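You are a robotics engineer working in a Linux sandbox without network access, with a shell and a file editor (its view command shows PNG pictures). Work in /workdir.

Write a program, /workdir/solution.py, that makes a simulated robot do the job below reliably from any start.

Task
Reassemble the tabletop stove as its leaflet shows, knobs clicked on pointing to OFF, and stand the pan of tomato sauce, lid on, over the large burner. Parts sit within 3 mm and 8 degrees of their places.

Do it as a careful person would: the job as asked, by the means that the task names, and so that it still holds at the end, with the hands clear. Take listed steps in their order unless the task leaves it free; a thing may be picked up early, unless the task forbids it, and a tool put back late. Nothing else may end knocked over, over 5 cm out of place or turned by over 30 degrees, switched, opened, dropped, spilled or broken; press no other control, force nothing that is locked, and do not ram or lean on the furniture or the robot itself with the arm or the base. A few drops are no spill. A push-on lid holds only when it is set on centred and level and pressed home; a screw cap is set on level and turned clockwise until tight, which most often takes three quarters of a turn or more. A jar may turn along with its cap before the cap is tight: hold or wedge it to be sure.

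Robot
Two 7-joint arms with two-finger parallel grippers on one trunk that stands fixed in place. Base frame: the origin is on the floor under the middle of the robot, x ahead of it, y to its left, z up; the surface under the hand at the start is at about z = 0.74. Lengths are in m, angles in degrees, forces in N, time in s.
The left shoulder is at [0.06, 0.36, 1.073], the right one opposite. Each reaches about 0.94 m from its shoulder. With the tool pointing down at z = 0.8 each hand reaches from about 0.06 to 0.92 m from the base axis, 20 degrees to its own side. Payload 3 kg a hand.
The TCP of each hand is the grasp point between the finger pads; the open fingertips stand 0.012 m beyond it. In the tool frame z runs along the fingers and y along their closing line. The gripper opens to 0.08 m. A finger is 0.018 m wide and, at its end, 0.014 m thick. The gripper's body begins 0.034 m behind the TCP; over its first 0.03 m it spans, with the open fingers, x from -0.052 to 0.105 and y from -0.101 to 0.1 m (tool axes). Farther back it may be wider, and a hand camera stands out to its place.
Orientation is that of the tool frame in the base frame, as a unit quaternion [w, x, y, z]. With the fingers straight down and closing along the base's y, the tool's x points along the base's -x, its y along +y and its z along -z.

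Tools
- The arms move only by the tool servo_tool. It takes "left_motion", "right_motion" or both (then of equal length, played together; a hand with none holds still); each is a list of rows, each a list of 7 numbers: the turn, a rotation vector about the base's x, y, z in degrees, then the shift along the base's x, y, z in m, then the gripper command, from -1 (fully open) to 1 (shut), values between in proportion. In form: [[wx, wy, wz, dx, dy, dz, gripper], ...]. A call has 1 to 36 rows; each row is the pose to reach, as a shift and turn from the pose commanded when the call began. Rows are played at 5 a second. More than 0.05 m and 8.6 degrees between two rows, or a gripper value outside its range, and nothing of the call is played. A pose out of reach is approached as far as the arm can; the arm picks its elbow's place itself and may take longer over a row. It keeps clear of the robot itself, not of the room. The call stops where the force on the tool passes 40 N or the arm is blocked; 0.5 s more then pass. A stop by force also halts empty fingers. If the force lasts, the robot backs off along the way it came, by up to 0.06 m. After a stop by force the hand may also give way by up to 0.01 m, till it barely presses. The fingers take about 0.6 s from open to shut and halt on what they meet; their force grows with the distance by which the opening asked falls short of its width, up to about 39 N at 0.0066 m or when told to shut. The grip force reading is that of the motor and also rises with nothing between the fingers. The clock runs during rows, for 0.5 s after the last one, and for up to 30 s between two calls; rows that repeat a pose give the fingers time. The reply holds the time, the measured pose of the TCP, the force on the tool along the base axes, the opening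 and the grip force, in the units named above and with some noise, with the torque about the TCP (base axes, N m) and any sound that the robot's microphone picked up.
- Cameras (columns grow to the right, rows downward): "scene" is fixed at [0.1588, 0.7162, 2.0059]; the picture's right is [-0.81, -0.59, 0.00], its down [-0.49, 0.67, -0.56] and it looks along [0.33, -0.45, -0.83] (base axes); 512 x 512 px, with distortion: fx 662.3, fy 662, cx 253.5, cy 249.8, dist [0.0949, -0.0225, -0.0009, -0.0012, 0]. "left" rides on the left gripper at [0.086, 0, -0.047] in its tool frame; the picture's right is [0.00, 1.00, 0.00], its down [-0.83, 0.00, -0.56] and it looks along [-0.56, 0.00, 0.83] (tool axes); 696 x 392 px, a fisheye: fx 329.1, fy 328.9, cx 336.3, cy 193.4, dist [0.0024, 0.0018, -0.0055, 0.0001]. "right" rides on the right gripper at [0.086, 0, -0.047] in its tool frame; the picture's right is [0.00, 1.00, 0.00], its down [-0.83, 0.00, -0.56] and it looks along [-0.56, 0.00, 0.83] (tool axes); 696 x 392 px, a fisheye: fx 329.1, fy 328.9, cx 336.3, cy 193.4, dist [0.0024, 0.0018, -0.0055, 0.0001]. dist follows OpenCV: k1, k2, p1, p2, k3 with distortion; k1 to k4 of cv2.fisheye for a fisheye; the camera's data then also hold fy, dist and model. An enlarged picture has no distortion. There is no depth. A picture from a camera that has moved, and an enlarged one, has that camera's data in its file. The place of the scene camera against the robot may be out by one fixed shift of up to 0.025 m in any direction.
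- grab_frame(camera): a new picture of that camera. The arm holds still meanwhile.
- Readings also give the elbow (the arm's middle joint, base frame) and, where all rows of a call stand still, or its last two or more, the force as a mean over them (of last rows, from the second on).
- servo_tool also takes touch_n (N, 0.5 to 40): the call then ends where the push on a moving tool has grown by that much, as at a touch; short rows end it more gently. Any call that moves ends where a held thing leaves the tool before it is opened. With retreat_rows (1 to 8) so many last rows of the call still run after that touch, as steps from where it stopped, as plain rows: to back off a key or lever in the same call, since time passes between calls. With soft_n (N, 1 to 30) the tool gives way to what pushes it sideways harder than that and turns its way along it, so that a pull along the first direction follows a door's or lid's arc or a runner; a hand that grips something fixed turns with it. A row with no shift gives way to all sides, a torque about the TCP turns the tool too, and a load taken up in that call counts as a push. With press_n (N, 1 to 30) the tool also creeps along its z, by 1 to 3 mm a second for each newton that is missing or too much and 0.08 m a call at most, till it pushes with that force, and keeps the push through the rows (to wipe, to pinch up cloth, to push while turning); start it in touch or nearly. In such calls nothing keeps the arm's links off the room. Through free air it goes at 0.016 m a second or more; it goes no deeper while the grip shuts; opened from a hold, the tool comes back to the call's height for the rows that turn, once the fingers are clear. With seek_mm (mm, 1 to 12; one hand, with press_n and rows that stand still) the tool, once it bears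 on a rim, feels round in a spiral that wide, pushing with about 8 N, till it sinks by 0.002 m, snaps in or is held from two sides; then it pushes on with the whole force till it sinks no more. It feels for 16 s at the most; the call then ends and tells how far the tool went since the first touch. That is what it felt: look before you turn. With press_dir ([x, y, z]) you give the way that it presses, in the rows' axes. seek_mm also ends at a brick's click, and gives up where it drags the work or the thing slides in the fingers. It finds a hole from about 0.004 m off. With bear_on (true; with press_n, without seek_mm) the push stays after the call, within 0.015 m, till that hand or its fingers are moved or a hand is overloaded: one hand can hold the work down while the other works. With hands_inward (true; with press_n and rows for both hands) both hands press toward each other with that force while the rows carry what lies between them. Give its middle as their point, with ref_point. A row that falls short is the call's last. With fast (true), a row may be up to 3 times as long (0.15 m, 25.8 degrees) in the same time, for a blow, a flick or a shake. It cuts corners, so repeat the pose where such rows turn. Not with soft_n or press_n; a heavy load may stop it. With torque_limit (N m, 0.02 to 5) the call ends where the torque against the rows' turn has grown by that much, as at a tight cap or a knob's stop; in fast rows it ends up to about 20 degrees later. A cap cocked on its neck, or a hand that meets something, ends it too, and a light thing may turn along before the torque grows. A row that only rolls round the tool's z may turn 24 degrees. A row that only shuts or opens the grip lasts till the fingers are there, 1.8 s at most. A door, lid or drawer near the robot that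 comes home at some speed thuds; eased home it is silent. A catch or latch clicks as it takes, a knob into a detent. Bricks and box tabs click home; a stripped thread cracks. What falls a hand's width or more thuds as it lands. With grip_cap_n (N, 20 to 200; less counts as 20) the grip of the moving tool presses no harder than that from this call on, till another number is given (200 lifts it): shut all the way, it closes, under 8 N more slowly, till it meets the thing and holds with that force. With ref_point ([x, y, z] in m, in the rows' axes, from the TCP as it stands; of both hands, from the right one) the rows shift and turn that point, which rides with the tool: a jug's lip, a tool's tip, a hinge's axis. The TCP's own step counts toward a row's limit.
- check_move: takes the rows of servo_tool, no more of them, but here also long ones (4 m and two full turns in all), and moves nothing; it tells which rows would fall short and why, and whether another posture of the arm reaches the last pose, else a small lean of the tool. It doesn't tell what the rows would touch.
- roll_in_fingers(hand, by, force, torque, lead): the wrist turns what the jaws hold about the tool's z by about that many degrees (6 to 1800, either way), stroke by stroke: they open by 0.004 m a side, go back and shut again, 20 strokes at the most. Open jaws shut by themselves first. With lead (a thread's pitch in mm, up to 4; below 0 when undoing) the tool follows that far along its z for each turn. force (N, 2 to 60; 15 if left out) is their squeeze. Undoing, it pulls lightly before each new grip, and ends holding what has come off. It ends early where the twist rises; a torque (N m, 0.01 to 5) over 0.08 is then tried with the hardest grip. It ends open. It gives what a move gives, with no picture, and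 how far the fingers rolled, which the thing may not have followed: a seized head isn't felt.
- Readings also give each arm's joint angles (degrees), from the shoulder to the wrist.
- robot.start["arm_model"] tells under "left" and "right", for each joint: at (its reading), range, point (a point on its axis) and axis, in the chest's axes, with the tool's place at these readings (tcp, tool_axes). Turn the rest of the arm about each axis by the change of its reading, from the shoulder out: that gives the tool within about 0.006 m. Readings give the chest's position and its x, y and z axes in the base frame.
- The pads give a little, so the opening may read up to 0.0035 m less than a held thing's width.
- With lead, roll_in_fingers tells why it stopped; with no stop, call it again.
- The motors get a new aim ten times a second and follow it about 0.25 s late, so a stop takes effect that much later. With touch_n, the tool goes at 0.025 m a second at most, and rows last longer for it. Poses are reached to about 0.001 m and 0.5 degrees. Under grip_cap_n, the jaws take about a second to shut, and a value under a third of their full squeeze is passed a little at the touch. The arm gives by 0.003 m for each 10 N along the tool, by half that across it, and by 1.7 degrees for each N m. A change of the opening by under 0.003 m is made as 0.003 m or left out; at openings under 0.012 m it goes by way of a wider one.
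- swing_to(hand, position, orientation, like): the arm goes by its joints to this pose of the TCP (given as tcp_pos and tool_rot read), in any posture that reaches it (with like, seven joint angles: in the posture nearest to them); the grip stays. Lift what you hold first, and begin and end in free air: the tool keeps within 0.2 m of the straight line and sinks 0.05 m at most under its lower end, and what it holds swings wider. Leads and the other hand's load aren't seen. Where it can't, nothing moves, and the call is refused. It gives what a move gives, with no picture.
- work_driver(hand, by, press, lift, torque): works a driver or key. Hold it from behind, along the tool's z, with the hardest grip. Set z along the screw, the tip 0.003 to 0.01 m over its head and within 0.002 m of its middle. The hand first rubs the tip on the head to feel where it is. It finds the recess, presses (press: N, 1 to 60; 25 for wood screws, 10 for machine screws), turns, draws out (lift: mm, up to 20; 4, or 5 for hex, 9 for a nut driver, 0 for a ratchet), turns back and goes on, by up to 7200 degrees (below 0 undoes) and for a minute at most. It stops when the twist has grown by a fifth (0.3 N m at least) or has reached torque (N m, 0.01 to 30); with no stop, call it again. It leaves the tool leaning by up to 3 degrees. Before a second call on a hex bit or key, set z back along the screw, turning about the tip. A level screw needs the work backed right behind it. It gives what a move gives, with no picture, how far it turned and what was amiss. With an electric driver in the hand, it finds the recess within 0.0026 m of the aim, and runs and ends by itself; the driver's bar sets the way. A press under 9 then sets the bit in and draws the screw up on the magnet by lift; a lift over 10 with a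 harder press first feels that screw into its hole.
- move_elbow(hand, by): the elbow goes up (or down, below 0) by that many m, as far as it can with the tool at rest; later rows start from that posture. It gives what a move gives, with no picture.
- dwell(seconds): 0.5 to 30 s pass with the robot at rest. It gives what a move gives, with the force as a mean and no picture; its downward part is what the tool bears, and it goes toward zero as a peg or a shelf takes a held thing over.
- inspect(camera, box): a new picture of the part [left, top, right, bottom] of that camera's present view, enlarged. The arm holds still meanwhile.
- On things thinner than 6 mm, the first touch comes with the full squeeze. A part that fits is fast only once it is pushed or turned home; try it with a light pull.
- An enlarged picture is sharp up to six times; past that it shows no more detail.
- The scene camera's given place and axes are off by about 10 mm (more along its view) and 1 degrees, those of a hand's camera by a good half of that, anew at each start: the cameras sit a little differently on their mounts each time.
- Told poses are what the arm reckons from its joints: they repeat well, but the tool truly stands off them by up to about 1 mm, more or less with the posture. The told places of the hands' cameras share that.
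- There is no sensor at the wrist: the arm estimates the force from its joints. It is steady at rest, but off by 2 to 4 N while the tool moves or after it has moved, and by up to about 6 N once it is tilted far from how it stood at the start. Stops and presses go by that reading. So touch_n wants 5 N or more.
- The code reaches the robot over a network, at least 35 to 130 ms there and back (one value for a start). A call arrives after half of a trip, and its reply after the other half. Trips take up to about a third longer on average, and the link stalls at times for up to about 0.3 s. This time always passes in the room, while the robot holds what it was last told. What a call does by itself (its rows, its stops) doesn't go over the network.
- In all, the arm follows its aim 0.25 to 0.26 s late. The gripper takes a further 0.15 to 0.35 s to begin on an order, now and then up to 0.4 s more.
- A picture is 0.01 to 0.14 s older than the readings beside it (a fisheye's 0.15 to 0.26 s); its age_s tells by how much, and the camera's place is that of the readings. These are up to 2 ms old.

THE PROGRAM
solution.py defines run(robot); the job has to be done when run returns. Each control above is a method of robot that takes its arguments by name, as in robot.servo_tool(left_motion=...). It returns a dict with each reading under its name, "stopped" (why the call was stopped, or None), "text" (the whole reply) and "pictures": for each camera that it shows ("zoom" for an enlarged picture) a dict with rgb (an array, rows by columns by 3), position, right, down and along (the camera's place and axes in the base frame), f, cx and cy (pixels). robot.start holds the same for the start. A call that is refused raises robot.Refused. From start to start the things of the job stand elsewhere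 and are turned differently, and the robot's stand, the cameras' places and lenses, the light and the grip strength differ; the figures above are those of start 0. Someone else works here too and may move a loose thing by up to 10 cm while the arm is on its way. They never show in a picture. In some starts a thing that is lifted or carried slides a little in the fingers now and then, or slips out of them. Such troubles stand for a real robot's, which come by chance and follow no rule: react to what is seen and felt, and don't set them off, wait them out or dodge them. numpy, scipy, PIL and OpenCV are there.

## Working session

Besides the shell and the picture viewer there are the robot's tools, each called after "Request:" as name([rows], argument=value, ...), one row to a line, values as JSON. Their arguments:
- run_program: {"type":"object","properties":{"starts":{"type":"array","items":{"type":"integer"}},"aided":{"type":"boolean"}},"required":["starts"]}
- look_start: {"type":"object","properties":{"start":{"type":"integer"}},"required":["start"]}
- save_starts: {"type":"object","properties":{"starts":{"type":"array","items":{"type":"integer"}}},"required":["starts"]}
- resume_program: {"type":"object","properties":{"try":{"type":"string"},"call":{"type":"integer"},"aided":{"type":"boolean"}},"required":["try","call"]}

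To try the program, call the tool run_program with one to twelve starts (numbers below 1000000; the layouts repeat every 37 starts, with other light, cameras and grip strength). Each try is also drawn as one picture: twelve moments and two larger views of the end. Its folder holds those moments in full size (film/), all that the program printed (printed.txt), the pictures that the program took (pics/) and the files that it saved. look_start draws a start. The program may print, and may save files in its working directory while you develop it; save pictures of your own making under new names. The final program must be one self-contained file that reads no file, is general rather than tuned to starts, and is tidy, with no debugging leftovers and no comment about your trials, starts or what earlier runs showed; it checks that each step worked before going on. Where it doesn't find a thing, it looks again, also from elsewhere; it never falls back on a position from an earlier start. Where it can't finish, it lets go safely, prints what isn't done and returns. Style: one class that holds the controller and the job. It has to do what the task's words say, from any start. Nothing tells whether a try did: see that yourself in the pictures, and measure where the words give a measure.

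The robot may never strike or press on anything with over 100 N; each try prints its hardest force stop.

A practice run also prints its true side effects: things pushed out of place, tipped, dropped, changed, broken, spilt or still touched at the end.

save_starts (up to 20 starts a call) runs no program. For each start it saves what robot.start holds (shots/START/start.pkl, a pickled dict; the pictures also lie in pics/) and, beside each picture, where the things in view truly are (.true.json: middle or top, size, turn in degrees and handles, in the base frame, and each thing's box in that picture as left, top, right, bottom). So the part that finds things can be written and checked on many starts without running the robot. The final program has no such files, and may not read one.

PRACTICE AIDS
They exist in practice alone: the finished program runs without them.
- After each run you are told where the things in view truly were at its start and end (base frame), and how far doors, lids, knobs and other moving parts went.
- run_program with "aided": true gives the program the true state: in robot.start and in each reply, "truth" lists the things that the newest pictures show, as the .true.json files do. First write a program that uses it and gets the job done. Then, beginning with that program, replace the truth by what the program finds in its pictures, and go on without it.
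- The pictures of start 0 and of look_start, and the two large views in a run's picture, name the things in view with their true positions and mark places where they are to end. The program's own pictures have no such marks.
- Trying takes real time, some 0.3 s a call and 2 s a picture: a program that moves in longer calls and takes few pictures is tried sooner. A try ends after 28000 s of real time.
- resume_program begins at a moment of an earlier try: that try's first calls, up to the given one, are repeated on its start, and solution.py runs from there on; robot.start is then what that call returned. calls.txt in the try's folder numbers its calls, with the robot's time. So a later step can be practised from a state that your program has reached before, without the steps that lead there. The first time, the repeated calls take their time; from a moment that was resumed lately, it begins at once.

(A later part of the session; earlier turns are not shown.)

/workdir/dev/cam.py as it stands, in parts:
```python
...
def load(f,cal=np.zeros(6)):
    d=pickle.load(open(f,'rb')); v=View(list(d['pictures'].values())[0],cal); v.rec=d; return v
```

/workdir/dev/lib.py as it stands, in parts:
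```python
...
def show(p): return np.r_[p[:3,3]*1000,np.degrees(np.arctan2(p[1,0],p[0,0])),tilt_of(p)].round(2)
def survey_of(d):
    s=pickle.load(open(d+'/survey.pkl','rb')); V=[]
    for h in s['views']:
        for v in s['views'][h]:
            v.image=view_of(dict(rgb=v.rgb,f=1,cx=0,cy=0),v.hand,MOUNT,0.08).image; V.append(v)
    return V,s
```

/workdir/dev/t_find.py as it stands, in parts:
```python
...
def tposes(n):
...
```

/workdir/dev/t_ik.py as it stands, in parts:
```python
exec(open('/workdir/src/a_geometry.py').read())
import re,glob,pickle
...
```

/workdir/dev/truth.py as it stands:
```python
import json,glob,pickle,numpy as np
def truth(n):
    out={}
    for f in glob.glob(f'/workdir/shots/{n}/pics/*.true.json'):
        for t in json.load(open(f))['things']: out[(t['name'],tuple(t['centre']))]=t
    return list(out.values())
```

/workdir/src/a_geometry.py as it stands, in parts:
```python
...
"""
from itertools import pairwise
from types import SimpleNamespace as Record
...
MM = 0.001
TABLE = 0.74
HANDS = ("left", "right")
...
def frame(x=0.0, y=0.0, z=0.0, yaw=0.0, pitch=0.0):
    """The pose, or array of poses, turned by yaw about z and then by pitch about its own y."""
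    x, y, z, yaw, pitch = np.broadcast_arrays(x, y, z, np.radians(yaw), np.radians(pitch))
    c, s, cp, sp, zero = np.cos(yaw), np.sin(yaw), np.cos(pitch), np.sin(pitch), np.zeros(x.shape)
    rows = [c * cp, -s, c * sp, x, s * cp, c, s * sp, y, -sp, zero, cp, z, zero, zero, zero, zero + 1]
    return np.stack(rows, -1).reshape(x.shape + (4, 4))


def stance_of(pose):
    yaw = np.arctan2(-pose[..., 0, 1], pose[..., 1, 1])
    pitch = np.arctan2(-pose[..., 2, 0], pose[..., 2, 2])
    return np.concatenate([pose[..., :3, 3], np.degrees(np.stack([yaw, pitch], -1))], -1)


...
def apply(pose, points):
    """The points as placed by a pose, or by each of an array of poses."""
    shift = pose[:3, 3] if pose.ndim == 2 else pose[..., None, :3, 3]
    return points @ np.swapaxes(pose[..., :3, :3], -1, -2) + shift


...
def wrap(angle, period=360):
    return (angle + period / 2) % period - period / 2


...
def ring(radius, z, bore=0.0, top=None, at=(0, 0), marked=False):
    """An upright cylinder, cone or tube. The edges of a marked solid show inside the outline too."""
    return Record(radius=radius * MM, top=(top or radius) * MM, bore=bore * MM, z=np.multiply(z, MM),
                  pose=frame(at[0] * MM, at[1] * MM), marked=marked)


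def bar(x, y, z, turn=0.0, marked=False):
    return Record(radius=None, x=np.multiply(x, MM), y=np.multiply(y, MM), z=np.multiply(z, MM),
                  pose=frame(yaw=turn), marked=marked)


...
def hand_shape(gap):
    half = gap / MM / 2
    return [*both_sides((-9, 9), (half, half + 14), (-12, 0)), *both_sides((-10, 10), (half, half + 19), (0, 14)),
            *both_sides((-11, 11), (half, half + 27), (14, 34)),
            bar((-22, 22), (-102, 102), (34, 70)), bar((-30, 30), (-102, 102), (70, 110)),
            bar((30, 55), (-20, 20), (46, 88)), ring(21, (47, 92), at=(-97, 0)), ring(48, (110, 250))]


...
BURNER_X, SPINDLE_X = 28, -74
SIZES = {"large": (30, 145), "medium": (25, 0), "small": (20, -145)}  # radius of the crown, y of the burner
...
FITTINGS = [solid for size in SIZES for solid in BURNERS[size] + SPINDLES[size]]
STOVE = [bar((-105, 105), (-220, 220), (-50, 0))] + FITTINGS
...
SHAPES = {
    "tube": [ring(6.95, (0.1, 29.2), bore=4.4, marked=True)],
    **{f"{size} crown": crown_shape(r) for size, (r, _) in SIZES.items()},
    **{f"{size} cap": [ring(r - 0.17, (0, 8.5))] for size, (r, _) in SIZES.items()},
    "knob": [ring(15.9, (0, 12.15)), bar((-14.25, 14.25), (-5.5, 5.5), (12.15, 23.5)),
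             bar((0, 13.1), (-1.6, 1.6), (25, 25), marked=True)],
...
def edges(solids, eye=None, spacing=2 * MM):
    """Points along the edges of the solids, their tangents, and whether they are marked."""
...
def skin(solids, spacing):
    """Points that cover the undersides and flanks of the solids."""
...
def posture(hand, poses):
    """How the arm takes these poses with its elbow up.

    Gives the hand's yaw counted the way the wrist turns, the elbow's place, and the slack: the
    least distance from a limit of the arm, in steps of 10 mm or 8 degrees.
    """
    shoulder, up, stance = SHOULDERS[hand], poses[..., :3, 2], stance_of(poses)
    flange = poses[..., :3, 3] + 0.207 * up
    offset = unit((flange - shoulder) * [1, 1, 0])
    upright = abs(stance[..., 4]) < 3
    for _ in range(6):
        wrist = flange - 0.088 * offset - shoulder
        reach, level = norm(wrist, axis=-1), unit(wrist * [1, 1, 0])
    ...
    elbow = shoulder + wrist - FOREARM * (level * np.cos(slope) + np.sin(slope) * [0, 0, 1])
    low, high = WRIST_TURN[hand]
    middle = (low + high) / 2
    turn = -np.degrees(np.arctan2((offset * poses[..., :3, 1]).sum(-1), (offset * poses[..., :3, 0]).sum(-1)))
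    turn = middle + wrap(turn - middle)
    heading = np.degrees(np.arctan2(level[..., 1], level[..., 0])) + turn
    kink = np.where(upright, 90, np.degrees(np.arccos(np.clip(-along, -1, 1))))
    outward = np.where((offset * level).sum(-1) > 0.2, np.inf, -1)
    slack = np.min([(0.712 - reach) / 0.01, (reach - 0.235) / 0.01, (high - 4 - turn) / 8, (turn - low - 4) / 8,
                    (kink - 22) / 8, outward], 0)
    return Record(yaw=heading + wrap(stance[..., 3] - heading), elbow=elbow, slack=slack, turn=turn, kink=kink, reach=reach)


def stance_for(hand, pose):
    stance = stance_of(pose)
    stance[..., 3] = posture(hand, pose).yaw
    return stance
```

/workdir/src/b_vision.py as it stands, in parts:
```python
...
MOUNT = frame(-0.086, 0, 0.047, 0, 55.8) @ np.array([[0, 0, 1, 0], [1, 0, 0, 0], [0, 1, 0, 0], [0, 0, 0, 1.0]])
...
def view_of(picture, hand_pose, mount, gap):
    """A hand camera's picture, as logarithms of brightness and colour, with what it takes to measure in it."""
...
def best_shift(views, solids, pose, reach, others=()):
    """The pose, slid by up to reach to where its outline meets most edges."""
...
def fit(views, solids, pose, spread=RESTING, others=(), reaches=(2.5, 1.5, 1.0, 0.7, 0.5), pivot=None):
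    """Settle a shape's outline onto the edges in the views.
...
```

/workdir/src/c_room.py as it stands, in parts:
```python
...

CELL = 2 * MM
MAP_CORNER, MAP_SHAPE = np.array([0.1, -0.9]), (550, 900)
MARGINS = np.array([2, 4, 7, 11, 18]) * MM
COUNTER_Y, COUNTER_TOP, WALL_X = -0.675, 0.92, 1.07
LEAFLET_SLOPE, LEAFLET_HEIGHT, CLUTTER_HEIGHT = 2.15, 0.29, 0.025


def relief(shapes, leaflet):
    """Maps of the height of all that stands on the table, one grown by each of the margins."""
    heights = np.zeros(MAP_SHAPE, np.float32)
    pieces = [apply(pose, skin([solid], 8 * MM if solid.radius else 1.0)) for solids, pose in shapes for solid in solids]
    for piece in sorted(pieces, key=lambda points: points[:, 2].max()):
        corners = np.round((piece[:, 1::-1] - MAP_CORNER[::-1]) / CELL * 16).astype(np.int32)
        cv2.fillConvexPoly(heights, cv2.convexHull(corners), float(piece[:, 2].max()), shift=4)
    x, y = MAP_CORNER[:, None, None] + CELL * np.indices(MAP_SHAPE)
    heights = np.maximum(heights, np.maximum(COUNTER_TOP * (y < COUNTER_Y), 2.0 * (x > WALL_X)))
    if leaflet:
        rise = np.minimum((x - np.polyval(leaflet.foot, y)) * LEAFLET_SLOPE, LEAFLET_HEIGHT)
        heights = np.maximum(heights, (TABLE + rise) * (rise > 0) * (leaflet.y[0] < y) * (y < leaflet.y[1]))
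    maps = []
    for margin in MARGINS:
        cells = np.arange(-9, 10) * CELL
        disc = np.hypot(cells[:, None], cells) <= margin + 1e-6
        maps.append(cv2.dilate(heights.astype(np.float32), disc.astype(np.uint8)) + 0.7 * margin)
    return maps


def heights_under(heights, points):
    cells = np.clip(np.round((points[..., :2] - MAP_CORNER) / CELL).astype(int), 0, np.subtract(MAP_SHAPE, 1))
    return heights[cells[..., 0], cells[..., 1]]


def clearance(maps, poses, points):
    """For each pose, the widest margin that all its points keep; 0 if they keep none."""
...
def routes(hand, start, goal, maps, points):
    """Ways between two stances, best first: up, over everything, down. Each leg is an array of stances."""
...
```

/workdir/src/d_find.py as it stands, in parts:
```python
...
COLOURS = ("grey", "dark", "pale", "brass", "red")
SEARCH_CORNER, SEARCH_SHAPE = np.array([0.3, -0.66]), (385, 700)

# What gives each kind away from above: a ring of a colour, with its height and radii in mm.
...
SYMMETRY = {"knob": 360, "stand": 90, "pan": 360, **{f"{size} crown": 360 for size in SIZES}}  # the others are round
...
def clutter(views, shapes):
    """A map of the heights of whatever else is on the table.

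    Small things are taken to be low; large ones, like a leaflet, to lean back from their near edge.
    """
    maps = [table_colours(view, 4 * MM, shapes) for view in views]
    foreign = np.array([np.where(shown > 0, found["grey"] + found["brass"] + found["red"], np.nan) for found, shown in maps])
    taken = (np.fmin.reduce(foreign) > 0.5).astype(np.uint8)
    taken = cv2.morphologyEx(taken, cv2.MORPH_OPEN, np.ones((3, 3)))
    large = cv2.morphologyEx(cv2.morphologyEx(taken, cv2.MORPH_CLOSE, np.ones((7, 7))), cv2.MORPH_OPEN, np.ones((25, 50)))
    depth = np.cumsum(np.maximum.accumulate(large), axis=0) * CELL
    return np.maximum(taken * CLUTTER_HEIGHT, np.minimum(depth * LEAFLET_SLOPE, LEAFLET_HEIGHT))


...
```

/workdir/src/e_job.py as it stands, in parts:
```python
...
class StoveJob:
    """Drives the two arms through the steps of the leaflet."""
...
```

```bash
cd /workdir && python3 - <<'EOF'
s=open('src/c_room.py').read()
a=s.index("CELL = 2"); b=s.index("def heights_under")
s=s[:a]+'''CELL = 2 * MM
MAP_CORNER, MAP_SHAPE = np.array([0.3, -0.72]), (395, 730)
MARGINS = np.array([2, 4, 7, 11, 18]) * MM
COUNTER_Y, COUNTER_TOP, WALL_X = -0.675, 0.92, 1.07
LEAFLET_SLOPE, LEAFLET_HEIGHT, CLUTTER_HEIGHT = 2.15, 0.29, 0.025


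def footprints(shapes):
    """A map of the heights that the shapes reach."""
    heights = np.zeros(MAP_SHAPE, np.float32)
    pieces = [apply(pose, edges([solid], spacing=6 * MM)[0] if solid.radius else skin([solid], 1.0))
              for solids, pose in shapes for solid in solids]
    for piece in sorted(pieces, key=lambda points: points[:, 2].max()):
        corners = np.round((piece[:, 1::-1] - MAP_CORNER[::-1]) / CELL * 16).astype(np.int32)
        cv2.fillConvexPoly(heights, cv2.convexHull(corners), float(piece[:, 2].max()), shift=4)
    return heights


def relief(shapes, clutter):
    """Maps of the height of all that stands on and by the table, one grown by each of the margins."""
    x, y = MAP_CORNER[:, None, None] + CELL * np.indices(MAP_SHAPE)
    heights = np.max([footprints(shapes), (TABLE + clutter) * (clutter > 0), COUNTER_TOP * (y < COUNTER_Y), 2 * (x > WALL_X)], 0)
    cells = np.arange(-9, 10) * CELL
    return [cv2.dilate(heights.astype(np.float32), np.uint8(np.hypot(cells[:, None], cells) <= margin + 1e-6)) + 0.7 * margin
            for margin in MARGINS]


'''+s[b:]
open('src/c_room.py','w').write(s)
s=open('src/d_find.py').read()
s=s.replace('SEARCH_CORNER, SEARCH_SHAPE = np.array([0.3, -0.66]), (385, 700)\n','').replace('SEARCH_CORNER','MAP_CORNER').replace('SEARCH_SHAPE','MAP_SHAPE')
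s=s.replace("    taken = (np.fmin.reduce(foreign) > 0.5).astype(np.uint8)\n","    y = MAP_CORNER[1] + CELL * np.arange(MAP_SHAPE[1])\n    taken = np.uint8((np.fmin.reduce(foreign) > 0.5) & (y > COUNTER_Y + 0.03))\n")
open('src/d_find.py','w').write(s)
EOF
git -C /workdir status >/dev/null 2>&1 || (git init -q . && printf 'runs\nshots\nview\npics\nstart0\n*.pkl\n__pycache__\n' > .gitignore && git add -A >/dev/null && git -c user.name=x -c user.email=x@x commit -qm init)
mv src/e_job.py src/f_job.py
cat > src/e_plan.py <<'EOF'


# ---------------------------------------------------------------- choosing grips

HOVER = 0.07
FINGER_PLAY = 8 * MM  # how much wider than a part the fingers come down
PITCHES = (-10, 0, 8, 16, 24, 32, 40)


def grip(width, low, yaws=(0,), pitches=PITCHES, at=(0, 0), stiff=1.0):
    """The ways to hold a part: the hand's poses in the part's frame, and what each costs.

    The fingers close on a width at a spot given by radius and bearing, their lowest corner low above
    the part's underside (all in mm). The stiffer, the less the hand likes to lean.
    """
    yaw, pitch = (np.ravel(values) for values in np.meshgrid(yaws, pitches))
    lean = np.sin(np.radians(pitch))
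    tip = frame(at[0] * MM, 0, (low + (9 - 10 * abs(lean)) * abs(lean)) * MM, yaw, pitch)
    return Record(width=width * MM, poses=frame(yaw=at[1]) @ tip @ frame(-10 * MM * lean, 0, 12 * MM),
                  cost=stiff * ((pitch - 3) / 25) ** 2 + (abs(yaw) > 90) * (0.5 + (abs(yaw) > 150)) * (len(yaws) > 2))


CROWN_YAWS = (-45, -30, -15, 0, 15, 30, 45, 135, 150, 165, 180, -165, -150, -135)
GRIPS = {
    "tube": grip(14, 14.5), "knob": grip(11.2, 13.7, (0, 180)), "lid": grip(27.5, 23),
    "stand": grip(6, 40.5, (0, 180), at=(40, 45)), "pan": grip(20, 17, pitches=(33,), at=(96, 0), stiff=0),
    **{f"{size} crown": grip(2 * r, 2.5, CROWN_YAWS) for size, (r, _) in SIZES.items()},
    **{f"{size} cap": grip(2 * r, 1.5, stiff=2) for size, (r, _) in SIZES.items()},
}


def raised(pose, height):
    return frame(z=height) @ pose


def effort(hand, kind, poses, maps):
    """What it costs to have the hand at these poses round a part: infinite where it cannot get there."""
    stances = [posture(hand, raised(poses, height)) for height in (0, HOVER)]
    slack = np.minimum(stances[0].slack, stances[1].slack)
    slack[abs(stances[0].yaw - stances[1].yaw) > 1] = -1
    cost = np.where(slack > 0, np.maximum(2 - slack, 0) ** 2 / 3, np.inf)
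    within = slack > 0
    room = clearance(maps, poses[within], skin(hand_shape(GRIPS[kind].width + FINGER_PLAY), 3 * MM))
    sight = clearance(maps, poses[within], np.linspace(MOUNT[:3, 3], (-0.035, 0, 0.01), 12))
    cost[within] += np.where(room > 0, 3 * MM / (room + 1e-9), np.inf) + 1.5 * (sight == 0)
    return Record(cost=cost, yaw=stances[0].yaw)


def load_points(kind, hold, gap):
    """Points that cover a hand and the part that it holds."""
    return np.vstack([skin(hand_shape(gap), 6 * MM), apply(hold, skin(SHAPES[kind], 6 * MM))])


def plan_carry(kind, origin, target, maps, hands=HANDS):
    """The best way to take a part from one pose to another in one grip: the hand and its two poses."""
    grips = GRIPS[kind]
    turns = frame(yaw=np.arange(0, 360, SYMMETRY.get(kind, 15)))
    options = []
    for hand in hands:
        takes, puts = (pose @ turns @ grips.poses[:, None] for pose in (origin, target))
        take, put = effort(hand, kind, takes, maps), effort(hand, kind, puts, maps)
        cost = (grips.cost[:, None, None] + take.cost[:, :, None] + put.cost[:, None]
                + abs(take.yaw[:, :, None] - put.yaw[:, None]) / 300)
        for way, i, j in zip(*np.unravel_index(np.argsort(cost, None)[:4], cost.shape)):
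            options.append(Record(cost=cost[way, i, j], hand=hand, take=takes[way, i], put=puts[way, j]))
    for option in sorted(options, key=lambda option: option.cost):
        ends = [stance_for(option.hand, raised(pose, 0.03)) for pose in (option.take, option.put)]
        points = load_points(kind, inv(option.take) @ origin, grips.width)
        if option.cost < np.inf and routes(option.hand, *ends, maps, points)[0].reachable:
            return option
    return Record(cost=np.inf)
EOF
cat > dev/t_plan.py <<'EOF'
from t_find import *
V,s=survey_of('runs/009_start111')
sh=[(STOVE[:1],s['stove']['right'])]+[(SHAPES[k],p) for k,p in tposes(0) if k!='stove']
CL=clutter(V,sh); CL[:130,:200]=0
SEAT={'tube':3,'crown':15,'cap':29,'knob':2,'stand':0}
def order():
    for k in ('tube','crown','cap','knob','stand'):
        for size,(r,y) in SIZES.items():
            yield (f'{size} {k}' if k in('crown','cap') else k), frame((SPINDLE_X if k=='knob' else BURNER_X)*MM,y*MM,SEAT[k]*MM)
if __name__=='__main__':
  for n in map(int,sys.argv[1:]):
    T=tposes(n); stove=[p for k,p in T if k=='stove'][0]
    parts=[Record(kind=k,pose=p,done=False) for k,p in T if k!='stove']; line=[]; t0=time.time()
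    for kind,local in order():
        c=[p for p in parts if p.kind==kind and not p.done]
        if not c: continue
        best=None
        for p in c:
            maps=relief([(STOVE,stove)]+[(SHAPES[q.kind],q.pose) for q in parts if q is not p],CL)
            o=plan_carry(kind,p.pose,stove@local,maps)
            if best is None or o.cost<best[0].cost: best=(o,p)
        o,p=best; p.pose=stove@local; p.done=True
        nm=kind[0]+kind.split()[-1][:2]
        line.append(f"{nm}:{o.hand[0]}{stance_of(o.put)[4]:.0f}/{o.cost:.1f}" if o.cost<99 else f"{nm}:XXX")
    print(n,' '.join(line),f'{time.time()-t0:.0f}s',flush=True)
EOF
python3 dev/t_plan.py $(seq 0 18) > /tmp/p1.txt & python3 dev/t_plan.py $(seq 19 36) > /tmp/p2.txt; wait; cat /tmp/p1.txt /tmp/p2.txt
```

```text
0 ttu:l8/1.8 ttu:l16/2.2 ttu:r16/2.5 lcr:l-0/0.9 mcr:l40/8.3 scr:l16/2.9 lca:r16/1.9 mca:r8/1.0 sca:r-0/1.9 kkn:r-0/1.1 sst:l-10/0.9 sst:l8/0.7 sst:r16/1.4 3s
1 ttu:l8/1.7 ttu:l8/1.7 ttu:r24/3.0 lcr:l8/1.0 mcr:l24/2.8 scr:XXX lca:r-0/1.1 mca:r-0/1.1 sca:r-0/1.0 kkn:r-0/1.3 sst:l16/0.9 sst:r8/0.7 sst:l8/0.9 3s
2 ttu:r8/1.8 ttu:l8/1.8 ttu:l24/3.1 lcr:l8/1.0 mcr:l40/7.8 scr:l-10/2.0 lca:r16/1.8 mca:r-0/1.1 sca:r16/1.5 kkn:r-0/1.2 sst:l16/0.9 sst:l-0/0.6 sst:l-0/0.7 3s
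3 ttu:l16/2.1 ttu:l16/2.2 ttu:r16/2.5 lcr:l16/1.3 mcr:l24/2.5 scr:l24/4.5 lca:r24/3.6 mca:r-0/1.8 sca:r-0/2.3 kkn:r-0/1.1 sst:l16/0.9 sst:l-0/0.6 sst:l16/1.4 3s
4 ttu:r-0/1.7 ttu:l-0/1.8 ttu:l8/2.1 lcr:l8/1.0 mcr:l-10/1.2 scr:l-10/2.5 lca:r24/2.5 mca:r-10/2.5 sca:r-0/1.7 kkn:r-0/1.1 sst:l16/0.9 sst:l-0/0.6 sst:l-0/0.6 3s
5 ttu:l-0/1.8 ttu:r8/1.9 ttu:r32/3.8 lcr:l-0/1.0 mcr:l16/1.9 scr:l16/3.4 lca:r-0/1.8 mca:r-0/1.3 sca:r8/1.7 kkn:r-0/1.1 sst:l16/0.9 sst:l8/0.6 sst:l8/1.4 3s
6 ttu:l8/1.7 ttu:l24/2.8 ttu:l24/2.5 lcr:l-0/1.0 mcr:l-0/1.0 scr:XXX lca:r16/1.6 mca:r-10/1.8 sca:r16/1.7 kkn:r-0/0.9 sst:l-10/0.9 sst:l-0/0.6 sst:l-0/0.5 3s
7 ttu:l8/2.0 ttu:r8/2.6 ttu:r16/3.0 lcr:l8/1.0 mcr:l24/2.3 scr:l16/3.5 lca:XXX mca:r-0/1.8 sca:r-0/2.3 kkn:r-0/0.7 sst:l-10/0.9 sst:l-0/0.6 sst:l8/1.4 2s
8 ttu:l-0/1.8 ttu:l8/1.9 ttu:r16/2.8 lcr:l-0/1.1 mcr:l24/5.6 scr:l24/4.3 lca:r24/2.6 mca:r-0/1.8 sca:r-0/1.1 kkn:r-0/1.1 sst:l16/0.9 sst:l-0/0.6 sst:r-0/0.5 2s
9 ttu:l-0/1.8 ttu:l-0/1.8 ttu:r8/2.2 lcr:l-0/1.1 mcr:l-10/1.6 scr:XXX lca:r8/2.4 mca:r8/1.2 sca:r-0/1.1 kkn:r-0/1.1 sst:l16/0.9 sst:l8/0.7 sst:r-0/0.5 3s
10 ttu:l-0/1.8 ttu:l8/1.8 ttu:l24/2.8 lcr:l-0/1.0 mcr:l-10/1.4 scr:XXX lca:r8/1.7 mca:r-0/1.2 sca:r8/1.2 kkn:r-0/1.0 sst:l-10/0.9 sst:l-0/0.6 sst:r-0/0.5 3s
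11 ttu:l-0/1.7 ttu:l16/2.4 ttu:r24/3.2 lcr:l8/1.0 mcr:l24/2.7 scr:l16/2.0 lca:r8/1.5 mca:r8/1.8 sca:r8/1.6 kkn:r-0/1.1 sst:l16/0.9 sst:l8/0.7 sst:l-0/1.2 3s
12 ttu:l8/1.8 ttu:l8/1.8 ttu:l32/4.2 lcr:l-0/1.0 mcr:l32/6.3 scr:l-10/2.4 lca:r-0/1.2 mca:r8/1.7 sca:r8/1.1 kkn:l-0/1.0 sst:l16/0.9 sst:l-0/0.6 sst:l-0/0.7 3s
13 ttu:l-0/1.8 ttu:l8/1.8 ttu:r8/2.2 lcr:l8/1.0 mcr:l-0/1.0 scr:l32/4.6 lca:r-0/1.1 mca:r-0/1.3 sca:r-0/1.4 kkn:r-0/1.0 sst:l16/0.9 sst:l-0/0.6 sst:l-0/0.9 3s
14 ttu:l-0/1.7 ttu:r-0/1.8 ttu:l16/2.4 lcr:l8/1.0 mcr:XXX scr:l16/2.0 lca:r-0/1.1 mca:r-10/1.7 sca:r-0/1.1 kkn:r-0/1.1 sst:l-10/0.9 sst:l-0/0.6 sst:r-0/0.5 3s
15 ttu:r8/1.7 ttu:l-0/1.8 ttu:l16/2.4 lcr:l-0/1.1 mcr:l8/1.0 scr:l16/2.0 lca:r-0/1.6 mca:r16/1.7 sca:r-0/1.7 kkn:r-0/1.0 sst:r16/0.9 sst:l-0/0.6 sst:l-10/0.9 3s
16 ttu:r8/1.8 ttu:l-10/2.1 ttu:l24/3.0 lcr:l8/1.0 mcr:XXX scr:XXX lca:r-0/1.5 mca:r-0/2.7 sca:r8/1.9 kkn:r-0/0.8 sst:l16/0.9 sst:l8/0.6 sst:l-10/1.3 3s
17 ttu:l8/1.7 ttu:r-0/1.8 ttu:r-0/1.8 lcr:l8/1.0 mcr:l-10/1.8 scr:l16/3.3 lca:r-0/1.9 mca:r8/1.1 sca:r8/1.4 kkn:l-0/1.1 sst:l16/0.9 sst:l-0/0.7 sst:l8/0.9 3s
18 ttu:l8/1.8 ttu:l24/2.7 ttu:r24/3.6 lcr:l-0/1.0 mcr:l16/1.9 scr:l16/3.9 lca:r-0/1.8 mca:r-0/1.1 sca:r-0/1.8 kkn:r-0/1.0 sst:l-10/0.9 sst:l-0/0.6 sst:r16/1.3 3s
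19 ttu:r-0/1.8 ttu:r16/2.3 ttu:l24/2.7 lcr:l-0/1.1 mcr:XXX scr:l16/3.3 lca:r8/2.3 mca:r16/1.7 sca:r-0/1.2 kkn:r-0/1.1 sst:l-10/0.9 sst:l8/0.7 sst:l-0/1.3 3s
20 ttu:r8/1.8 ttu:l16/2.3 ttu:l24/3.1 lcr:l-0/1.6 mcr:XXX scr:l-10/2.2 lca:r8/2.0 mca:r8/1.7 sca:r-0/1.1 kkn:r-0/1.1 sst:l16/0.9 sst:l8/0.7 sst:l-0/0.8 3s
21 ttu:l8/1.8 ttu:l16/2.7 ttu:r24/3.3 lcr:l-0/1.0 mcr:l8/1.1 scr:l24/3.0 lca:r16/2.4 mca:r8/3.4 sca:r16/2.0 kkn:r-0/0.9 sst:l16/0.9 sst:l-0/0.6 sst:l16/1.0 3s
22 ttu:r-0/1.7 ttu:l-0/1.8 ttu:l16/2.5 lcr:l-0/1.1 mcr:XXX scr:l16/5.5 lca:r16/2.1 mca:r-0/1.8 sca:r8/1.0 kkn:r-0/1.0 sst:l-10/0.9 sst:l-0/0.6 sst:r-0/0.5 3s
23 ttu:r8/2.0 ttu:l8/2.0 ttu:XXX lcr:l-0/1.1 mcr:l32/4.1 scr:XXX lca:r-0/3.3 mca:r-0/2.9 sca:r-0/1.9 kkn:r-0/0.9 sst:r-10/0.9 sst:l-0/0.6 sst:l16/1.2 2s
24 ttu:r8/1.9 ttu:l24/4.3 ttu:r24/3.7 lcr:l-0/1.0 mcr:l16/2.0 scr:l24/4.5 lca:XXX mca:r-0/1.8 sca:r-0/1.6 kkn:r-0/0.9 sst:l16/0.9 sst:l-0/0.7 sst:l-10/1.5 2s
25 ttu:r8/2.0 ttu:l24/2.5 ttu:r24/3.4 lcr:l8/1.2 mcr:l24/2.9 scr:l24/4.3 lca:r-0/4.4 mca:r-0/3.3 sca:r-0/2.3 kkn:l-0/1.0 sst:l-10/0.9 sst:l-0/0.6 sst:l16/1.4 2s
26 ttu:l-0/1.8 ttu:l8/1.7 ttu:l24/2.8 lcr:l8/1.0 mcr:l24/2.4 scr:XXX lca:r16/2.5 mca:r8/1.3 sca:r-0/1.8 kkn:r-0/1.2 sst:l16/0.9 sst:l8/0.7 sst:r8/0.6 3s
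27 ttu:l8/1.8 ttu:l8/1.8 ttu:l24/2.8 lcr:l-0/0.9 mcr:XXX scr:l24/5.6 lca:r-0/1.8 mca:r8/1.3 sca:r-0/1.3 kkn:XXX sst:l16/0.9 sst:l-0/0.6 sst:l-10/0.9 2s
28 ttu:l-0/2.2 ttu:l8/1.8 ttu:r24/3.8 lcr:l-0/1.0 mcr:l-10/2.8 scr:l24/3.7 lca:r-0/4.4 mca:r8/2.1 sca:r-0/1.8 kkn:r-0/1.1 sst:l16/0.9 sst:l-0/0.7 sst:l-10/0.9 3s
29 ttu:l-0/1.8 ttu:l8/1.8 ttu:r8/2.2 lcr:l-0/1.1 mcr:XXX scr:l32/5.8 lca:r-0/4.7 mca:r8/3.9 sca:r-0/1.3 kkn:r-0/1.1 sst:l-10/0.9 sst:r8/0.7 sst:l16/1.2 3s
30 ttu:r-0/1.8 ttu:r16/2.4 ttu:l24/3.3 lcr:l-0/1.1 mcr:l-0/1.0 scr:l16/3.2 lca:r-0/1.1 mca:r-0/1.1 sca:r-0/1.3 kkn:r-0/1.2 sst:l-10/0.9 sst:l-0/0.6 sst:r-0/0.5 3s
31 ttu:r8/1.8 ttu:l24/3.1 ttu:r24/3.8 lcr:l-0/1.0 mcr:l16/1.8 scr:l16/4.1 lca:XXX mca:r8/2.0 sca:r-0/1.8 kkn:r-0/0.9 sst:l-10/0.9 sst:l8/0.7 sst:l16/1.3 3s
32 ttu:r8/2.1 ttu:l-10/2.2 ttu:XXX lcr:l-0/1.0 mcr:l40/5.5 scr:l32/4.1 lca:r-0/3.3 mca:r-0/3.8 sca:r-0/1.2 kkn:l-0/1.2 sst:r-10/0.9 sst:l-0/0.6 sst:l16/1.6 2s
33 ttu:l-0/1.8 ttu:l8/2.0 ttu:r16/2.8 lcr:l8/1.0 mcr:l32/5.4 scr:l24/3.2 lca:r-0/2.4 mca:r-0/1.3 sca:r-0/1.3 kkn:r-0/1.1 sst:l16/0.9 sst:l-0/0.6 sst:l-10/1.2 3s
34 ttu:l8/1.7 ttu:r8/2.0 ttu:l24/2.6 lcr:l8/1.0 mcr:l-0/1.0 scr:l32/5.1 lca:r-0/1.8 mca:r-0/1.5 sca:r-0/1.2 kkn:r-0/1.6 sst:l16/0.9 sst:l8/0.7 sst:l-10/1.2 3s
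35 ttu:r-0/1.7 ttu:l8/1.8 ttu:l16/2.2 lcr:l8/1.0 mcr:l24/3.2 scr:l-10/1.7 lca:r8/1.8 mca:r-0/1.1 sca:r16/1.5 kkn:r-0/1.1 sst:l-10/0.9 sst:r8/0.7 sst:l-0/0.6 3s
36 ttu:l-0/1.8 ttu:l-0/1.8 ttu:l16/2.3 lcr:l-0/1.0 mcr:l24/3.7 scr:l16/2.8 lca:r16/1.6 mca:r8/1.2 sca:r16/1.6 kkn:r-0/1.1 sst:l16/0.9 sst:l8/0.7 sst:r-10/1.1 3sbash: git: command not found
```

```bash
cd /workdir && cat > dev/t_plan2.py <<'EOF'
from t_plan import *
for n in map(int,sys.argv[1:]):
    T=tposes(n); stove=[p for k,p in T if k=='stove'][0]
    parts=[Record(kind=k,pose=p,done=False) for k,p in T if k!='stove']
    for kind,local in order():
        c=[p for p in parts if p.kind==kind and not p.done]
        if not c: continue
        best=None
        for p in c:
            maps=relief([(STOVE,stove)]+[(SHAPES[q.kind],q.pose) for q in parts if q is not p],CL)
            o=plan_carry(kind,p.pose,stove@local,maps)
            if best is None or o.cost<best[0].cost: best=(o,p,maps)
        o,p,maps=best
        if o.cost>5:
            g=GRIPS[kind]; turns=frame(yaw=np.arange(0,360,SYMMETRY.get(kind,15))); msg=''
            for h in HANDS:
                tk=p.pose@turns@g.poses[:,None]; e=effort(h,kind,tk,maps).cost+g.cost[:,None]
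                i=np.unravel_index(e.argmin(),e.shape)
                if e[i]<99: msg+=f" {h}: {e[i]:.1f} n={np.isfinite(e).sum()} {stance_of(tk[i])[3:].round()} slack {posture(h,tk[i]).slack:.1f}"
                else: msg+=f" {h}: none (reachable {(posture(h,tk).slack>0).sum()})"
            near=sorted((round(norm(q.pose[:2,3]-p.pose[:2,3])*1000),q.kind) for q in parts if q is not p)[:2]
            print(n,kind,f'{o.cost:.1f}',show(p.pose)[[0,1,3]].round(),msg,near)
        p.pose=stove@local; p.done=True
EOF
python3 dev/t_plan2.py $(seq 0 18) > /tmp/p1.txt & python3 dev/t_plan2.py $(seq 19 36) > /tmp/p2.txt; wait; cat /tmp/p1.txt /tmp/p2.txt | sed 's/right: none (reachable 0)//'
```

```text
0 medium crown 8.3 [918. 280. -39.]  left: 5.3 n=1 [141.  40.] slack 0.4  [(148, 'small crown'), (178, 'stand')]
1 small crown inf [743. 437.  36.]  left: 0.2 n=71 [36. -0.] slack 8.5  [(195, 'stand'), (262, 'stand')]
2 medium crown 7.8 [882. 305. -38.]  left: 3.0 n=6 [127.  32.] slack 1.8  [(132, 'stand'), (144, 'small crown')]
6 small crown inf [918. 375.  52.]  left: 2.6 n=3 [-173.   24.] slack 0.1  [(185, 'stand'), (371, 'stand')]
7 large cap inf [813. -79.   8.]  left: none (reachable 3) right: none (reachable 40) [(122, 'medium cap'), (151, 'medium crown')]
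8 medium crown 5.6 [904. 215.   1.]  left: 3.6 n=2 [166.  24.] slack 0.3  [(152, 'stand'), (269, 'small crown')]
9 small crown inf [724. 434.  46.]  left: 0.2 n=60 [31.  8.] slack 3.2  [(143, 'stand'), (246, 'stand')]
10 small crown inf [709. 445.  46.]  left: 0.2 n=70 [76. -0.] slack 5.8  [(181, 'stand'), (269, 'stand')]
12 medium crown 6.3 [891. 334. -45.]  left: 3.3 n=4 [135.  32.] slack 1.3  [(146, 'stand'), (165, 'small crown')]
14 medium crown inf [937. 302.  -8.]  left: none (reachable 0)  [(106, 'small crown'), (158, 'stand')]
16 medium crown inf [932. 263. -45.]  left: none (reachable 0)  [(126, 'small crown'), (181, 'stand')]
16 small crown inf [900. 384.  92.]  left: 2.0 n=4 [137.  32.] slack 0.7  [(219, 'stand'), (347, 'stand')]
19 medium crown inf [941. 288.  -7.]  left: none (reachable 0)  [(199, 'stand'), (203, 'small crown')]
20 medium crown inf [936. 277.  -2.]  left: none (reachable 0)  [(118, 'small crown'), (202, 'stand')]
22 medium crown inf [922. 229. -43.]  left: 4.6 n=1 [167.  32.] slack 0.1  [(224, 'stand'), (253, 'small crown')]
22 small crown 5.5 [801. 451.  35.]  left: 0.2 n=61 [-10.  -0.] slack 4.4  [(264, 'stand'), (269, 'stand')]
23 tube inf [833.  79.  20.]  left: 1.5 n=6 [-160.   24.] slack 1.9  [(132, 'stand'), (165, 'tube')]
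23 small crown inf [826. 334.  33.]  left: 0.2 n=40 [18. -0.] slack 2.5  [(149, 'stand'), (243, 'stand')]
24 large cap inf [813. -94.  -5.]  left: none (reachable 0) right: none (reachable 43) [(111, 'medium cap'), (160, 'medium crown')]
26 small crown inf [804. 328.  37.]  left: 0.2 n=48 [37.  8.] slack 2.5  [(137, 'stand'), (248, 'stand')]
27 medium crown inf [927. 326. -69.]  left: none (reachable 0)  [(106, 'small crown'), (157, 'stand')]
27 small crown 5.6 [827. 361.  47.]  left: 0.2 n=60 [ 2. -0.] slack 2.4  [(162, 'stand'), (239, 'stand')]
27 knob inf [ 533. -393.   18.]  left: none (reachable 0) right: none (reachable 8) [(155, 'lid'), (163, 'small cap')]
29 medium crown inf [934. 302. -45.]  left: none (reachable 0)  [(195, 'stand'), (237, 'small crown')]
29 small crown 5.8 [738. 433.  83.]  left: 0.2 n=71 [38. -0.] slack 8.5  [(165, 'stand'), (220, 'stand')]
31 large cap inf [ 817. -124.    3.]  left: none (reachable 0) right: none (reachable 48) [(91, 'medium cap'), (155, 'medium crown')]
32 tube inf [827.  35.   1.]  left: 1.7 n=3 [-164.   24.] slack 1.2 right: none (reachable 4) [(157, 'tube'), (171, 'large cap')]
32 medium crown 5.5 [920. 268. -67.]  left: 3.8 n=1 [143.  40.] slack 0.3  [(165, 'small crown'), (212, 'stand')]
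33 medium crown 5.4 [893. 255. -68.]  left: 3.7 n=2 [127.  32.] slack 0.7  [(125, 'small crown'), (160, 'stand')]
34 small crown 5.1 [739. 437.  52.]  left: 0.2 n=75 [52. -0.] slack 8.5  [(166, 'stand'), (252, 'stand')]
```

```bash
cd /workdir && cat > dev/mk_clut.py <<'EOF'
from t_find import *
out={}; ims=[]
for n in range(37):
    st=pickle.load(open(f'shots/{n}/start.pkl','rb')); T=tposes(n); stove=[p for k,p in T if k=='stove'][0]
    job=StoveJob(Record(start=st)); V=[]
    for h in HANDS:
        v=view_of(st['pictures'][h],job.pose(h),MOUNT,0.08)
        if h=='right':
            g=best_shift([v],FITTINGS,stove,0.02); f=fit([v],STOVE,g,(0.008,0.008,0.008,0.7,0.7,0.7),reaches=(6,5,4,2.5,1.5,1))
            v.camera=stove@inv(f.pose)@v.camera; V.append(v)
    sh=[(STOVE[:1],stove)]+[(SHAPES[k],p) for k,p in T if k!='stove']
    c=clutter(V,sh); 
    col=lambda y:int((y-MAP_CORNER[1])/CELL)
    foot=[MAP_CORNER[0]+CELL*(250+np.argmax(c[250:,col(y)]>0)) for y in(-0.25,-0.1,0.02)]
    ys=np.nonzero(c[320]>0.04)[0]
    print(n,round(f.found,2),np.round(foot,3),np.round(MAP_CORNER[1]+CELL*ys[[0,-1]],3) if len(ys) else None, show(stove)[[0,1,3]])
    out[n]=foot
pickle.dump(out,open('dev/feet.pkl','wb'))
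EOF
python3 dev/mk_clut.py 2>&1 | tail -40
```

```text
0 0.75 [0.864 0.87  0.874] [-0.288  0.172] [ 613. -115.   -4.]
1 0.76 [0.864 0.87  0.874] [-0.344  0.09 ] [ 587. -126.    0.]
2 0.78 [0.86  0.862 1.078] [-0.342 -0.022] [ 590. -111.   -4.]
3 0.72 [0.878 0.878 0.93 ] [-0.318  0.018] [ 624. -117.    4.]
4 0.77 [0.874 0.876 0.8  ] [-0.328 -0.032] [ 587. -103.   -7.]
5 0.76 [0.876 0.874 0.8  ] [-0.32 -0.03] [ 627. -101.   -3.]
6 0.7 [0.872 0.87  0.866] [-0.312  0.042] [ 586. -106.   -6.]
7 0.75 [0.864 0.868 0.87 ] [-0.328  0.132] [ 636. -102.   -6.]
8 0.77 [0.874 0.872 0.872] [-0.316  0.14 ] [ 622. -126.    1.]
9 0.72 [0.858 0.858 0.86 ] [-0.342  0.024] [ 617. -118.    4.]
10 0.76 [0.87 0.87 0.8 ] [-0.344 -0.028] [ 614. -115.   -1.]
11 0.77 [0.86  0.868 0.8  ] [-0.372 -0.048] [ 590. -104.    4.]
12 0.78 [0.876 0.874 0.874] [-0.336  0.108] [ 594. -100.   -1.]
13 0.68 [0.86  0.866 1.01 ] [-0.316 -0.004] [606. -95.  -1.]
14 0.75 [0.862 0.862 0.8  ] [-0.316 -0.046] [ 586. -116.    1.]
15 0.81 [0.872 0.87  0.868] [-0.328 -0.084] [610. -98.  -1.]
16 0.77 [0.872 0.874 0.874] [-0.338  0.114] [ 607. -108.    5.]
17 0.7 [0.874 0.87  0.866] [-0.36  -0.014] [ 593. -126.    1.]
18 0.76 [0.862 0.868 0.872] [-0.356  0.108] [ 600. -106.    6.]
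19 0.76 [0.856 0.86  0.862] [-0.266  0.186] [611. -96.  -1.]
20 0.81 [0.864 0.868 0.87 ] [-0.322  0.138] [ 604. -104.   -5.]
21 0.8 [0.866 0.864 0.864] [-0.336 -0.024] [ 623. -106.    2.]
22 0.74 [0.872 0.874 0.8  ] [-0.334 -0.082] [ 594. -111.    2.]
23 0.76 [0.864 0.866 0.8  ] [-0.308 -0.048] [ 650. -117.    1.]
24 0.76 [0.874 0.874 0.8  ] [-0.33  -0.042] [ 629. -127.   -2.]
25 0.77 [0.874 0.874 0.874] [-0.332 -0.03 ] [ 640. -104.    3.]
26 0.76 [0.866 0.864 0.8  ] [-0.302 -0.028] [ 592. -120.    8.]
27 0.78 [0.86 0.86 0.86] [-0.35   0.122] [ 594. -126.    6.]
28 0.77 [0.868 0.87  0.872] [-0.326 -0.03 ] [630. -98.   3.]
29 0.76 [0.86  0.862 0.862] [-0.3    0.132] [ 646. -116.    0.]
30 0.73 [0.87  0.87  0.872] [-0.314  0.15 ] [602. -93.  -1.]
31 0.75 [0.874 0.872 0.8  ] [-0.298 -0.056] [ 636. -100.   -4.]
32 0.76 [0.858 0.86  0.8  ] [-0.336 -0.074] [ 645. -125.    1.]
33 0.76 [0.866 0.868 0.868] [-0.33   0.014] [ 622. -102.    6.]
34 0.84 [0.874 0.8   0.862] [-0.33  -0.158] [ 590. -116.    2.]
35 0.8 [0.868 0.864 0.862] [-0.316  0.106] [595. -97.  -3.]
36 0.76 [0.874 0.874 0.874] [-0.31   0.738] [ 605. -105.   -4.]
```

```bash
cd /workdir && mkdir -p bak && cp -r src bak/src_$(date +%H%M) && python3 - <<'EOF'
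s=open('src/a_geometry.py').read()
s=s.replace("bar((30, 55), (-20, 20), (46, 88))","bar((30, 53), (-20, 20), (46, 88))")
s=s.replace("(0.712 - reach) / 0.01","(0.715 - reach) / 0.01")
s=s.replace("    return Record(yaw=heading + wrap(stance[..., 3] - heading), elbow=elbow, slack=slack, turn=turn, kink=kink, reach=reach)",
"    return Record(yaw=heading + wrap(stance[..., 3] - heading), wrist=shoulder + wrist, elbow=elbow, slack=slack)")
s=s.replace("the elbow's place, and the slack: the\n    least distance","the places of wrist and elbow, and the\n    slack: the least distance")
open('src/a_geometry.py','w').write(s)
EOF
cat > src/e_plan.py <<'EOF'


# ---------------------------------------------------------------- choosing grips

HOVER = 0.07
FINGER_PLAY = 8 * MM  # how much wider than a part the fingers come down
PITCHES = (-8, -4, 0, 4, 8, 12, 16, 20, 25, 30, 35, 40)


def grips(width, low, yaws=(0,), cost=0.0, pitches=PITCHES, at=(0, 0), stiff=1.0, lead=0):
    """Ways to hold a part: the hand's poses in the part's frame, and what each costs.

    The fingers close on a width at a spot given by radius and bearing, their lowest corner low above
    the part's underside. The stiffer the grip, the less the hand likes to lean; when it does, it
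    bears on the part up to lead nearer to that corner. These lengths are in mm.
    """
    yaw, pitch = (np.ravel(values) for values in np.meshgrid(yaws, pitches))
    lean = np.sin(np.radians(pitch))
    tip = frame(at[0] * MM, 0, (low + (9 - lead * abs(lean)) * abs(lean)) * MM, yaw, pitch)
    return Record(width=width * MM, poses=frame(yaw=at[1]) @ tip @ frame(-lead * MM * lean, 0, 12 * MM),
                  cost=cost + stiff * ((pitch - 3) / 25) ** 2)


def crown_grips(r):
    """Best is a grip that shows the fork to the camera, and none may pinch the fork's side."""
    beside = np.arange(-50, 51, 10)
    return [grips(2 * r, 2, beside), grips(2 * r, 2, beside + 180, cost=1.5)]


GRIPS = {
    "tube": [grips(14, 14.5, lead=10)],
    **{f"{size} crown": crown_grips(r) for size, (r, _) in SIZES.items()},
    **{f"{size} cap": [grips(2 * r, 1.5, stiff=2, lead=10)] for size, (r, _) in SIZES.items()},
    "knob": [grips(11.2, 13.7, (0, 180)), grips(28.5, 13.7, (-90, 90), cost=3)],
    "stand": [grips(6, 40.5, (180,), at=(40, 45)), grips(6, 40.5, (0,), cost=0.5, at=(40, 45))],
    "pan": [grips(20, 16, pitches=(33,), at=(92, 0), stiff=0)],
    "lid": [grips(27.5, 23)],
}


def raised(pose, height):
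    return frame(z=height) @ pose


def effort(hand, poses, width, maps):
    """What it costs to have the open hand at these poses, infinite where it cannot be, and its yaw there."""
    arm, lifted = posture(hand, poses), posture(hand, raised(poses, HOVER))
    slack = np.minimum(arm.slack, lifted.slack)
    able = (slack > 0) & (abs(arm.yaw - lifted.yaw) < 1)
    able[able] = clearance(maps, frame(*arm.wrist[able].T), skin([ring(45, (-45, 0))], 0.02)) > 0
    room = clearance(maps, poses[able], skin(hand_shape(width + FINGER_PLAY), 4 * MM))
    sight = clearance(maps, poses[able], np.linspace(MOUNT[:3, 3], (-0.035, 0, 0.01), 12))
    cost = np.full(slack.shape, np.inf)
    cost[able] = np.where(room > 0, 3 * MM / (room + 1e-9), np.inf) + 1.5 * (sight == 0)
    return cost + np.maximum(2 - slack, 0) ** 2 / 3, arm.yaw


def load_points(kind, hold, gap):
    """Points that cover a hand and the part that it holds."""
    return np.vstack([skin(hand_shape(gap), 6 * MM), apply(hold, skin(SHAPES[kind], 6 * MM))])


def plan_carry(kind, origin, target, maps):
    """The best way to take a part from one pose to another in one grip: the hand and its two poses."""
    turns = frame(yaw=np.arange(0, 360, SYMMETRY.get(kind, 10)))
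    options = []
    for hand, ways in product(HANDS, GRIPS[kind]):
        takes, puts = (pose @ turns @ ways.poses[:, None] for pose in (origin, target))
        (take, take_yaw), (put, put_yaw) = (effort(hand, poses, ways.width, maps) for poses in (takes, puts))
        cost = ways.cost[:, None, None] + take[:, :, None] + put[:, None] + abs(take_yaw[:, :, None] - put_yaw[:, None]) / 300
        for way, i, j in zip(*np.unravel_index(np.argsort(cost, None)[:4], cost.shape)):
            options.append(Record(cost=cost[way, i, j], hand=hand, width=ways.width, take=takes[way, i], put=puts[way, j]))
    for option in sorted((option for option in options if option.cost < np.inf), key=lambda option: option.cost):
        ends = [stance_for(option.hand, raised(pose, 0.03)) for pose in (option.take, option.put)]
        if routes(option.hand, *ends, maps, load_points(kind, inv(option.take) @ origin, option.width))[0].reachable:
            return option
    return Record(cost=np.inf)
EOF
sed -i 's/^from itertools import pairwise/from itertools import pairwise, product/' src/a_geometry.py
python3 - <<'EOF'
s=open('/workdir/dev/t_plan.py').read()
s=s.replace("CL=clutter(V,sh); CL[:130,:200]=0","""CL0=clutter(V,sh); CL0[:,:560]=0
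FEET=pickle.load(open('dev/feet.pkl','rb'))
def clut(n):
    x,y=MAP_CORNER[:,None,None]+CELL*np.indices(MAP_SHAPE); f=FEET[n]; f1=f[1] if f[1]>0.82 else f[0]
    d=x-(f[0]+(f1-f[0])*(y+0.25)/0.15*0.7)
    return np.maximum(CL0,np.where((d>0)&(y>-0.335)&(y<0.14),np.clip(d*2.15,0.025,0.29),0))""")
s=s.replace("line=[]; t0","CL=clut(n); line=[]; t0")
open('/workdir/dev/t_plan.py','w').write(s)
EOF
cat > dev/t_plan2.py <<'EOF'
from t_plan import *
for n in map(int,sys.argv[1:]):
    T=tposes(n); stove=[p for k,p in T if k=='stove'][0]; CL=clut(n)
    parts=[Record(kind=k,pose=p,done=False) for k,p in T if k!='stove']
    for kind,local in order():
        c=[p for p in parts if p.kind==kind and not p.done]
        if not c: continue
        best=None
        for p in c:
            maps=relief([(STOVE,stove)]+[(SHAPES[q.kind],q.pose) for q in parts if q is not p],CL)
            o=plan_carry(kind,p.pose,stove@local,maps)
            if best is None or o.cost<best[0].cost: best=(o,p,maps)
        o,p,maps=best
        if o.cost>5:
            turns=frame(yaw=np.arange(0,360,SYMMETRY.get(kind,10))); msg=''
            for h,g in product(HANDS,GRIPS[kind]):
                tk=p.pose@turns@g.poses[:,None]; e=effort(h,tk,g.width,maps)[0]+g.cost[:,None]
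                i=np.unravel_index(e.argmin(),e.shape)
                if e[i]<99: msg+=f" {h[0]}: {e[i]:.1f} n={np.isfinite(e).sum()} {stance_of(tk[i])[3:].round()} sl {posture(h,tk[i]).slack:.1f}"
                elif (posture(h,tk).slack>0).sum(): msg+=f" {h[0]}: none ({(posture(h,tk).slack>0).sum()})"
            print(n,kind,f'{o.cost:.1f}',show(p.pose)[[0,1,3]].round(),msg)
        p.pose=stove@local; p.done=True
EOF
time (python3 dev/t_plan2.py $(seq 0 18) > /tmp/p1.txt & python3 dev/t_plan2.py $(seq 19 36) > /tmp/p2.txt; wait); cat /tmp/p1.txt /tmp/p2.txt
```

```text
1 small crown 5.9 [743. 437.  36.]  l: 0.2 n=104 [46.  4.] sl 2.7 l: 1.7 n=86 [-94.   4.] sl 1.9
2 medium crown 5.3 [882. 305. -38.]  l: 2.7 n=17 [122.  25.] sl 1.1
6 small crown 6.0 [918. 375.  52.]  l: 2.9 n=9 [-178.   25.] sl 0.9
7 large cap 6.0 [813. -79.   8.]  l: none (5) r: 4.5 n=1 [-22.  -4.] sl 0.0
8 medium crown 6.1 [904. 215.   1.]  l: 2.9 n=4 [161.  25.] sl 0.9
9 small crown inf [724. 434.  46.]  l: 0.2 n=95 [16.  4.] sl 2.5 l: 1.7 n=66 [-164.   -0.] sl 4.3
10 small crown 5.9 [709. 445.  46.]  l: 0.2 n=110 [76.  4.] sl 1.8 l: 1.7 n=86 [-104.   -0.] sl 8.5
14 medium crown 5.3 [937. 302.  -8.]  l: 4.5 n=1 [-168.   35.] sl 0.2
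16 medium crown inf [932. 263. -45.] 
16 small crown 5.2 [900. 384.  92.]  l: 2.0 n=7 [132.  30.] sl 0.6 l: 2.9 n=8 [-138.   25.] sl 0.9
19 medium crown inf [941. 288.  -7.] 
20 medium crown 5.9 [936. 277.  -2.]  l: 4.6 n=2 [-172.   35.] sl 0.1
22 medium crown 7.4 [922. 229. -43.]  l: 5.0 n=2 [167.  30.] sl 0.4
23 small crown inf [826. 334.  33.]  l: 0.2 n=51 [63.  4.] sl 2.1 l: 1.7 n=78 [-157.    4.] sl 3.0
26 small crown 6.5 [804. 328.  37.]  l: 0.2 n=61 [27.  4.] sl 3.7 l: 1.7 n=75 [-143.    4.] sl 2.6
27 medium crown 6.7 [927. 326. -69.]  l: 5.0 n=1 [141.  40.] sl 0.3
32 medium crown 5.4 [920. 268. -67.]  l: 3.6 n=4 [163.  25.] sl 0.2
real	1m15.508s
user	2m14.874s
sys	0m4.505s
```

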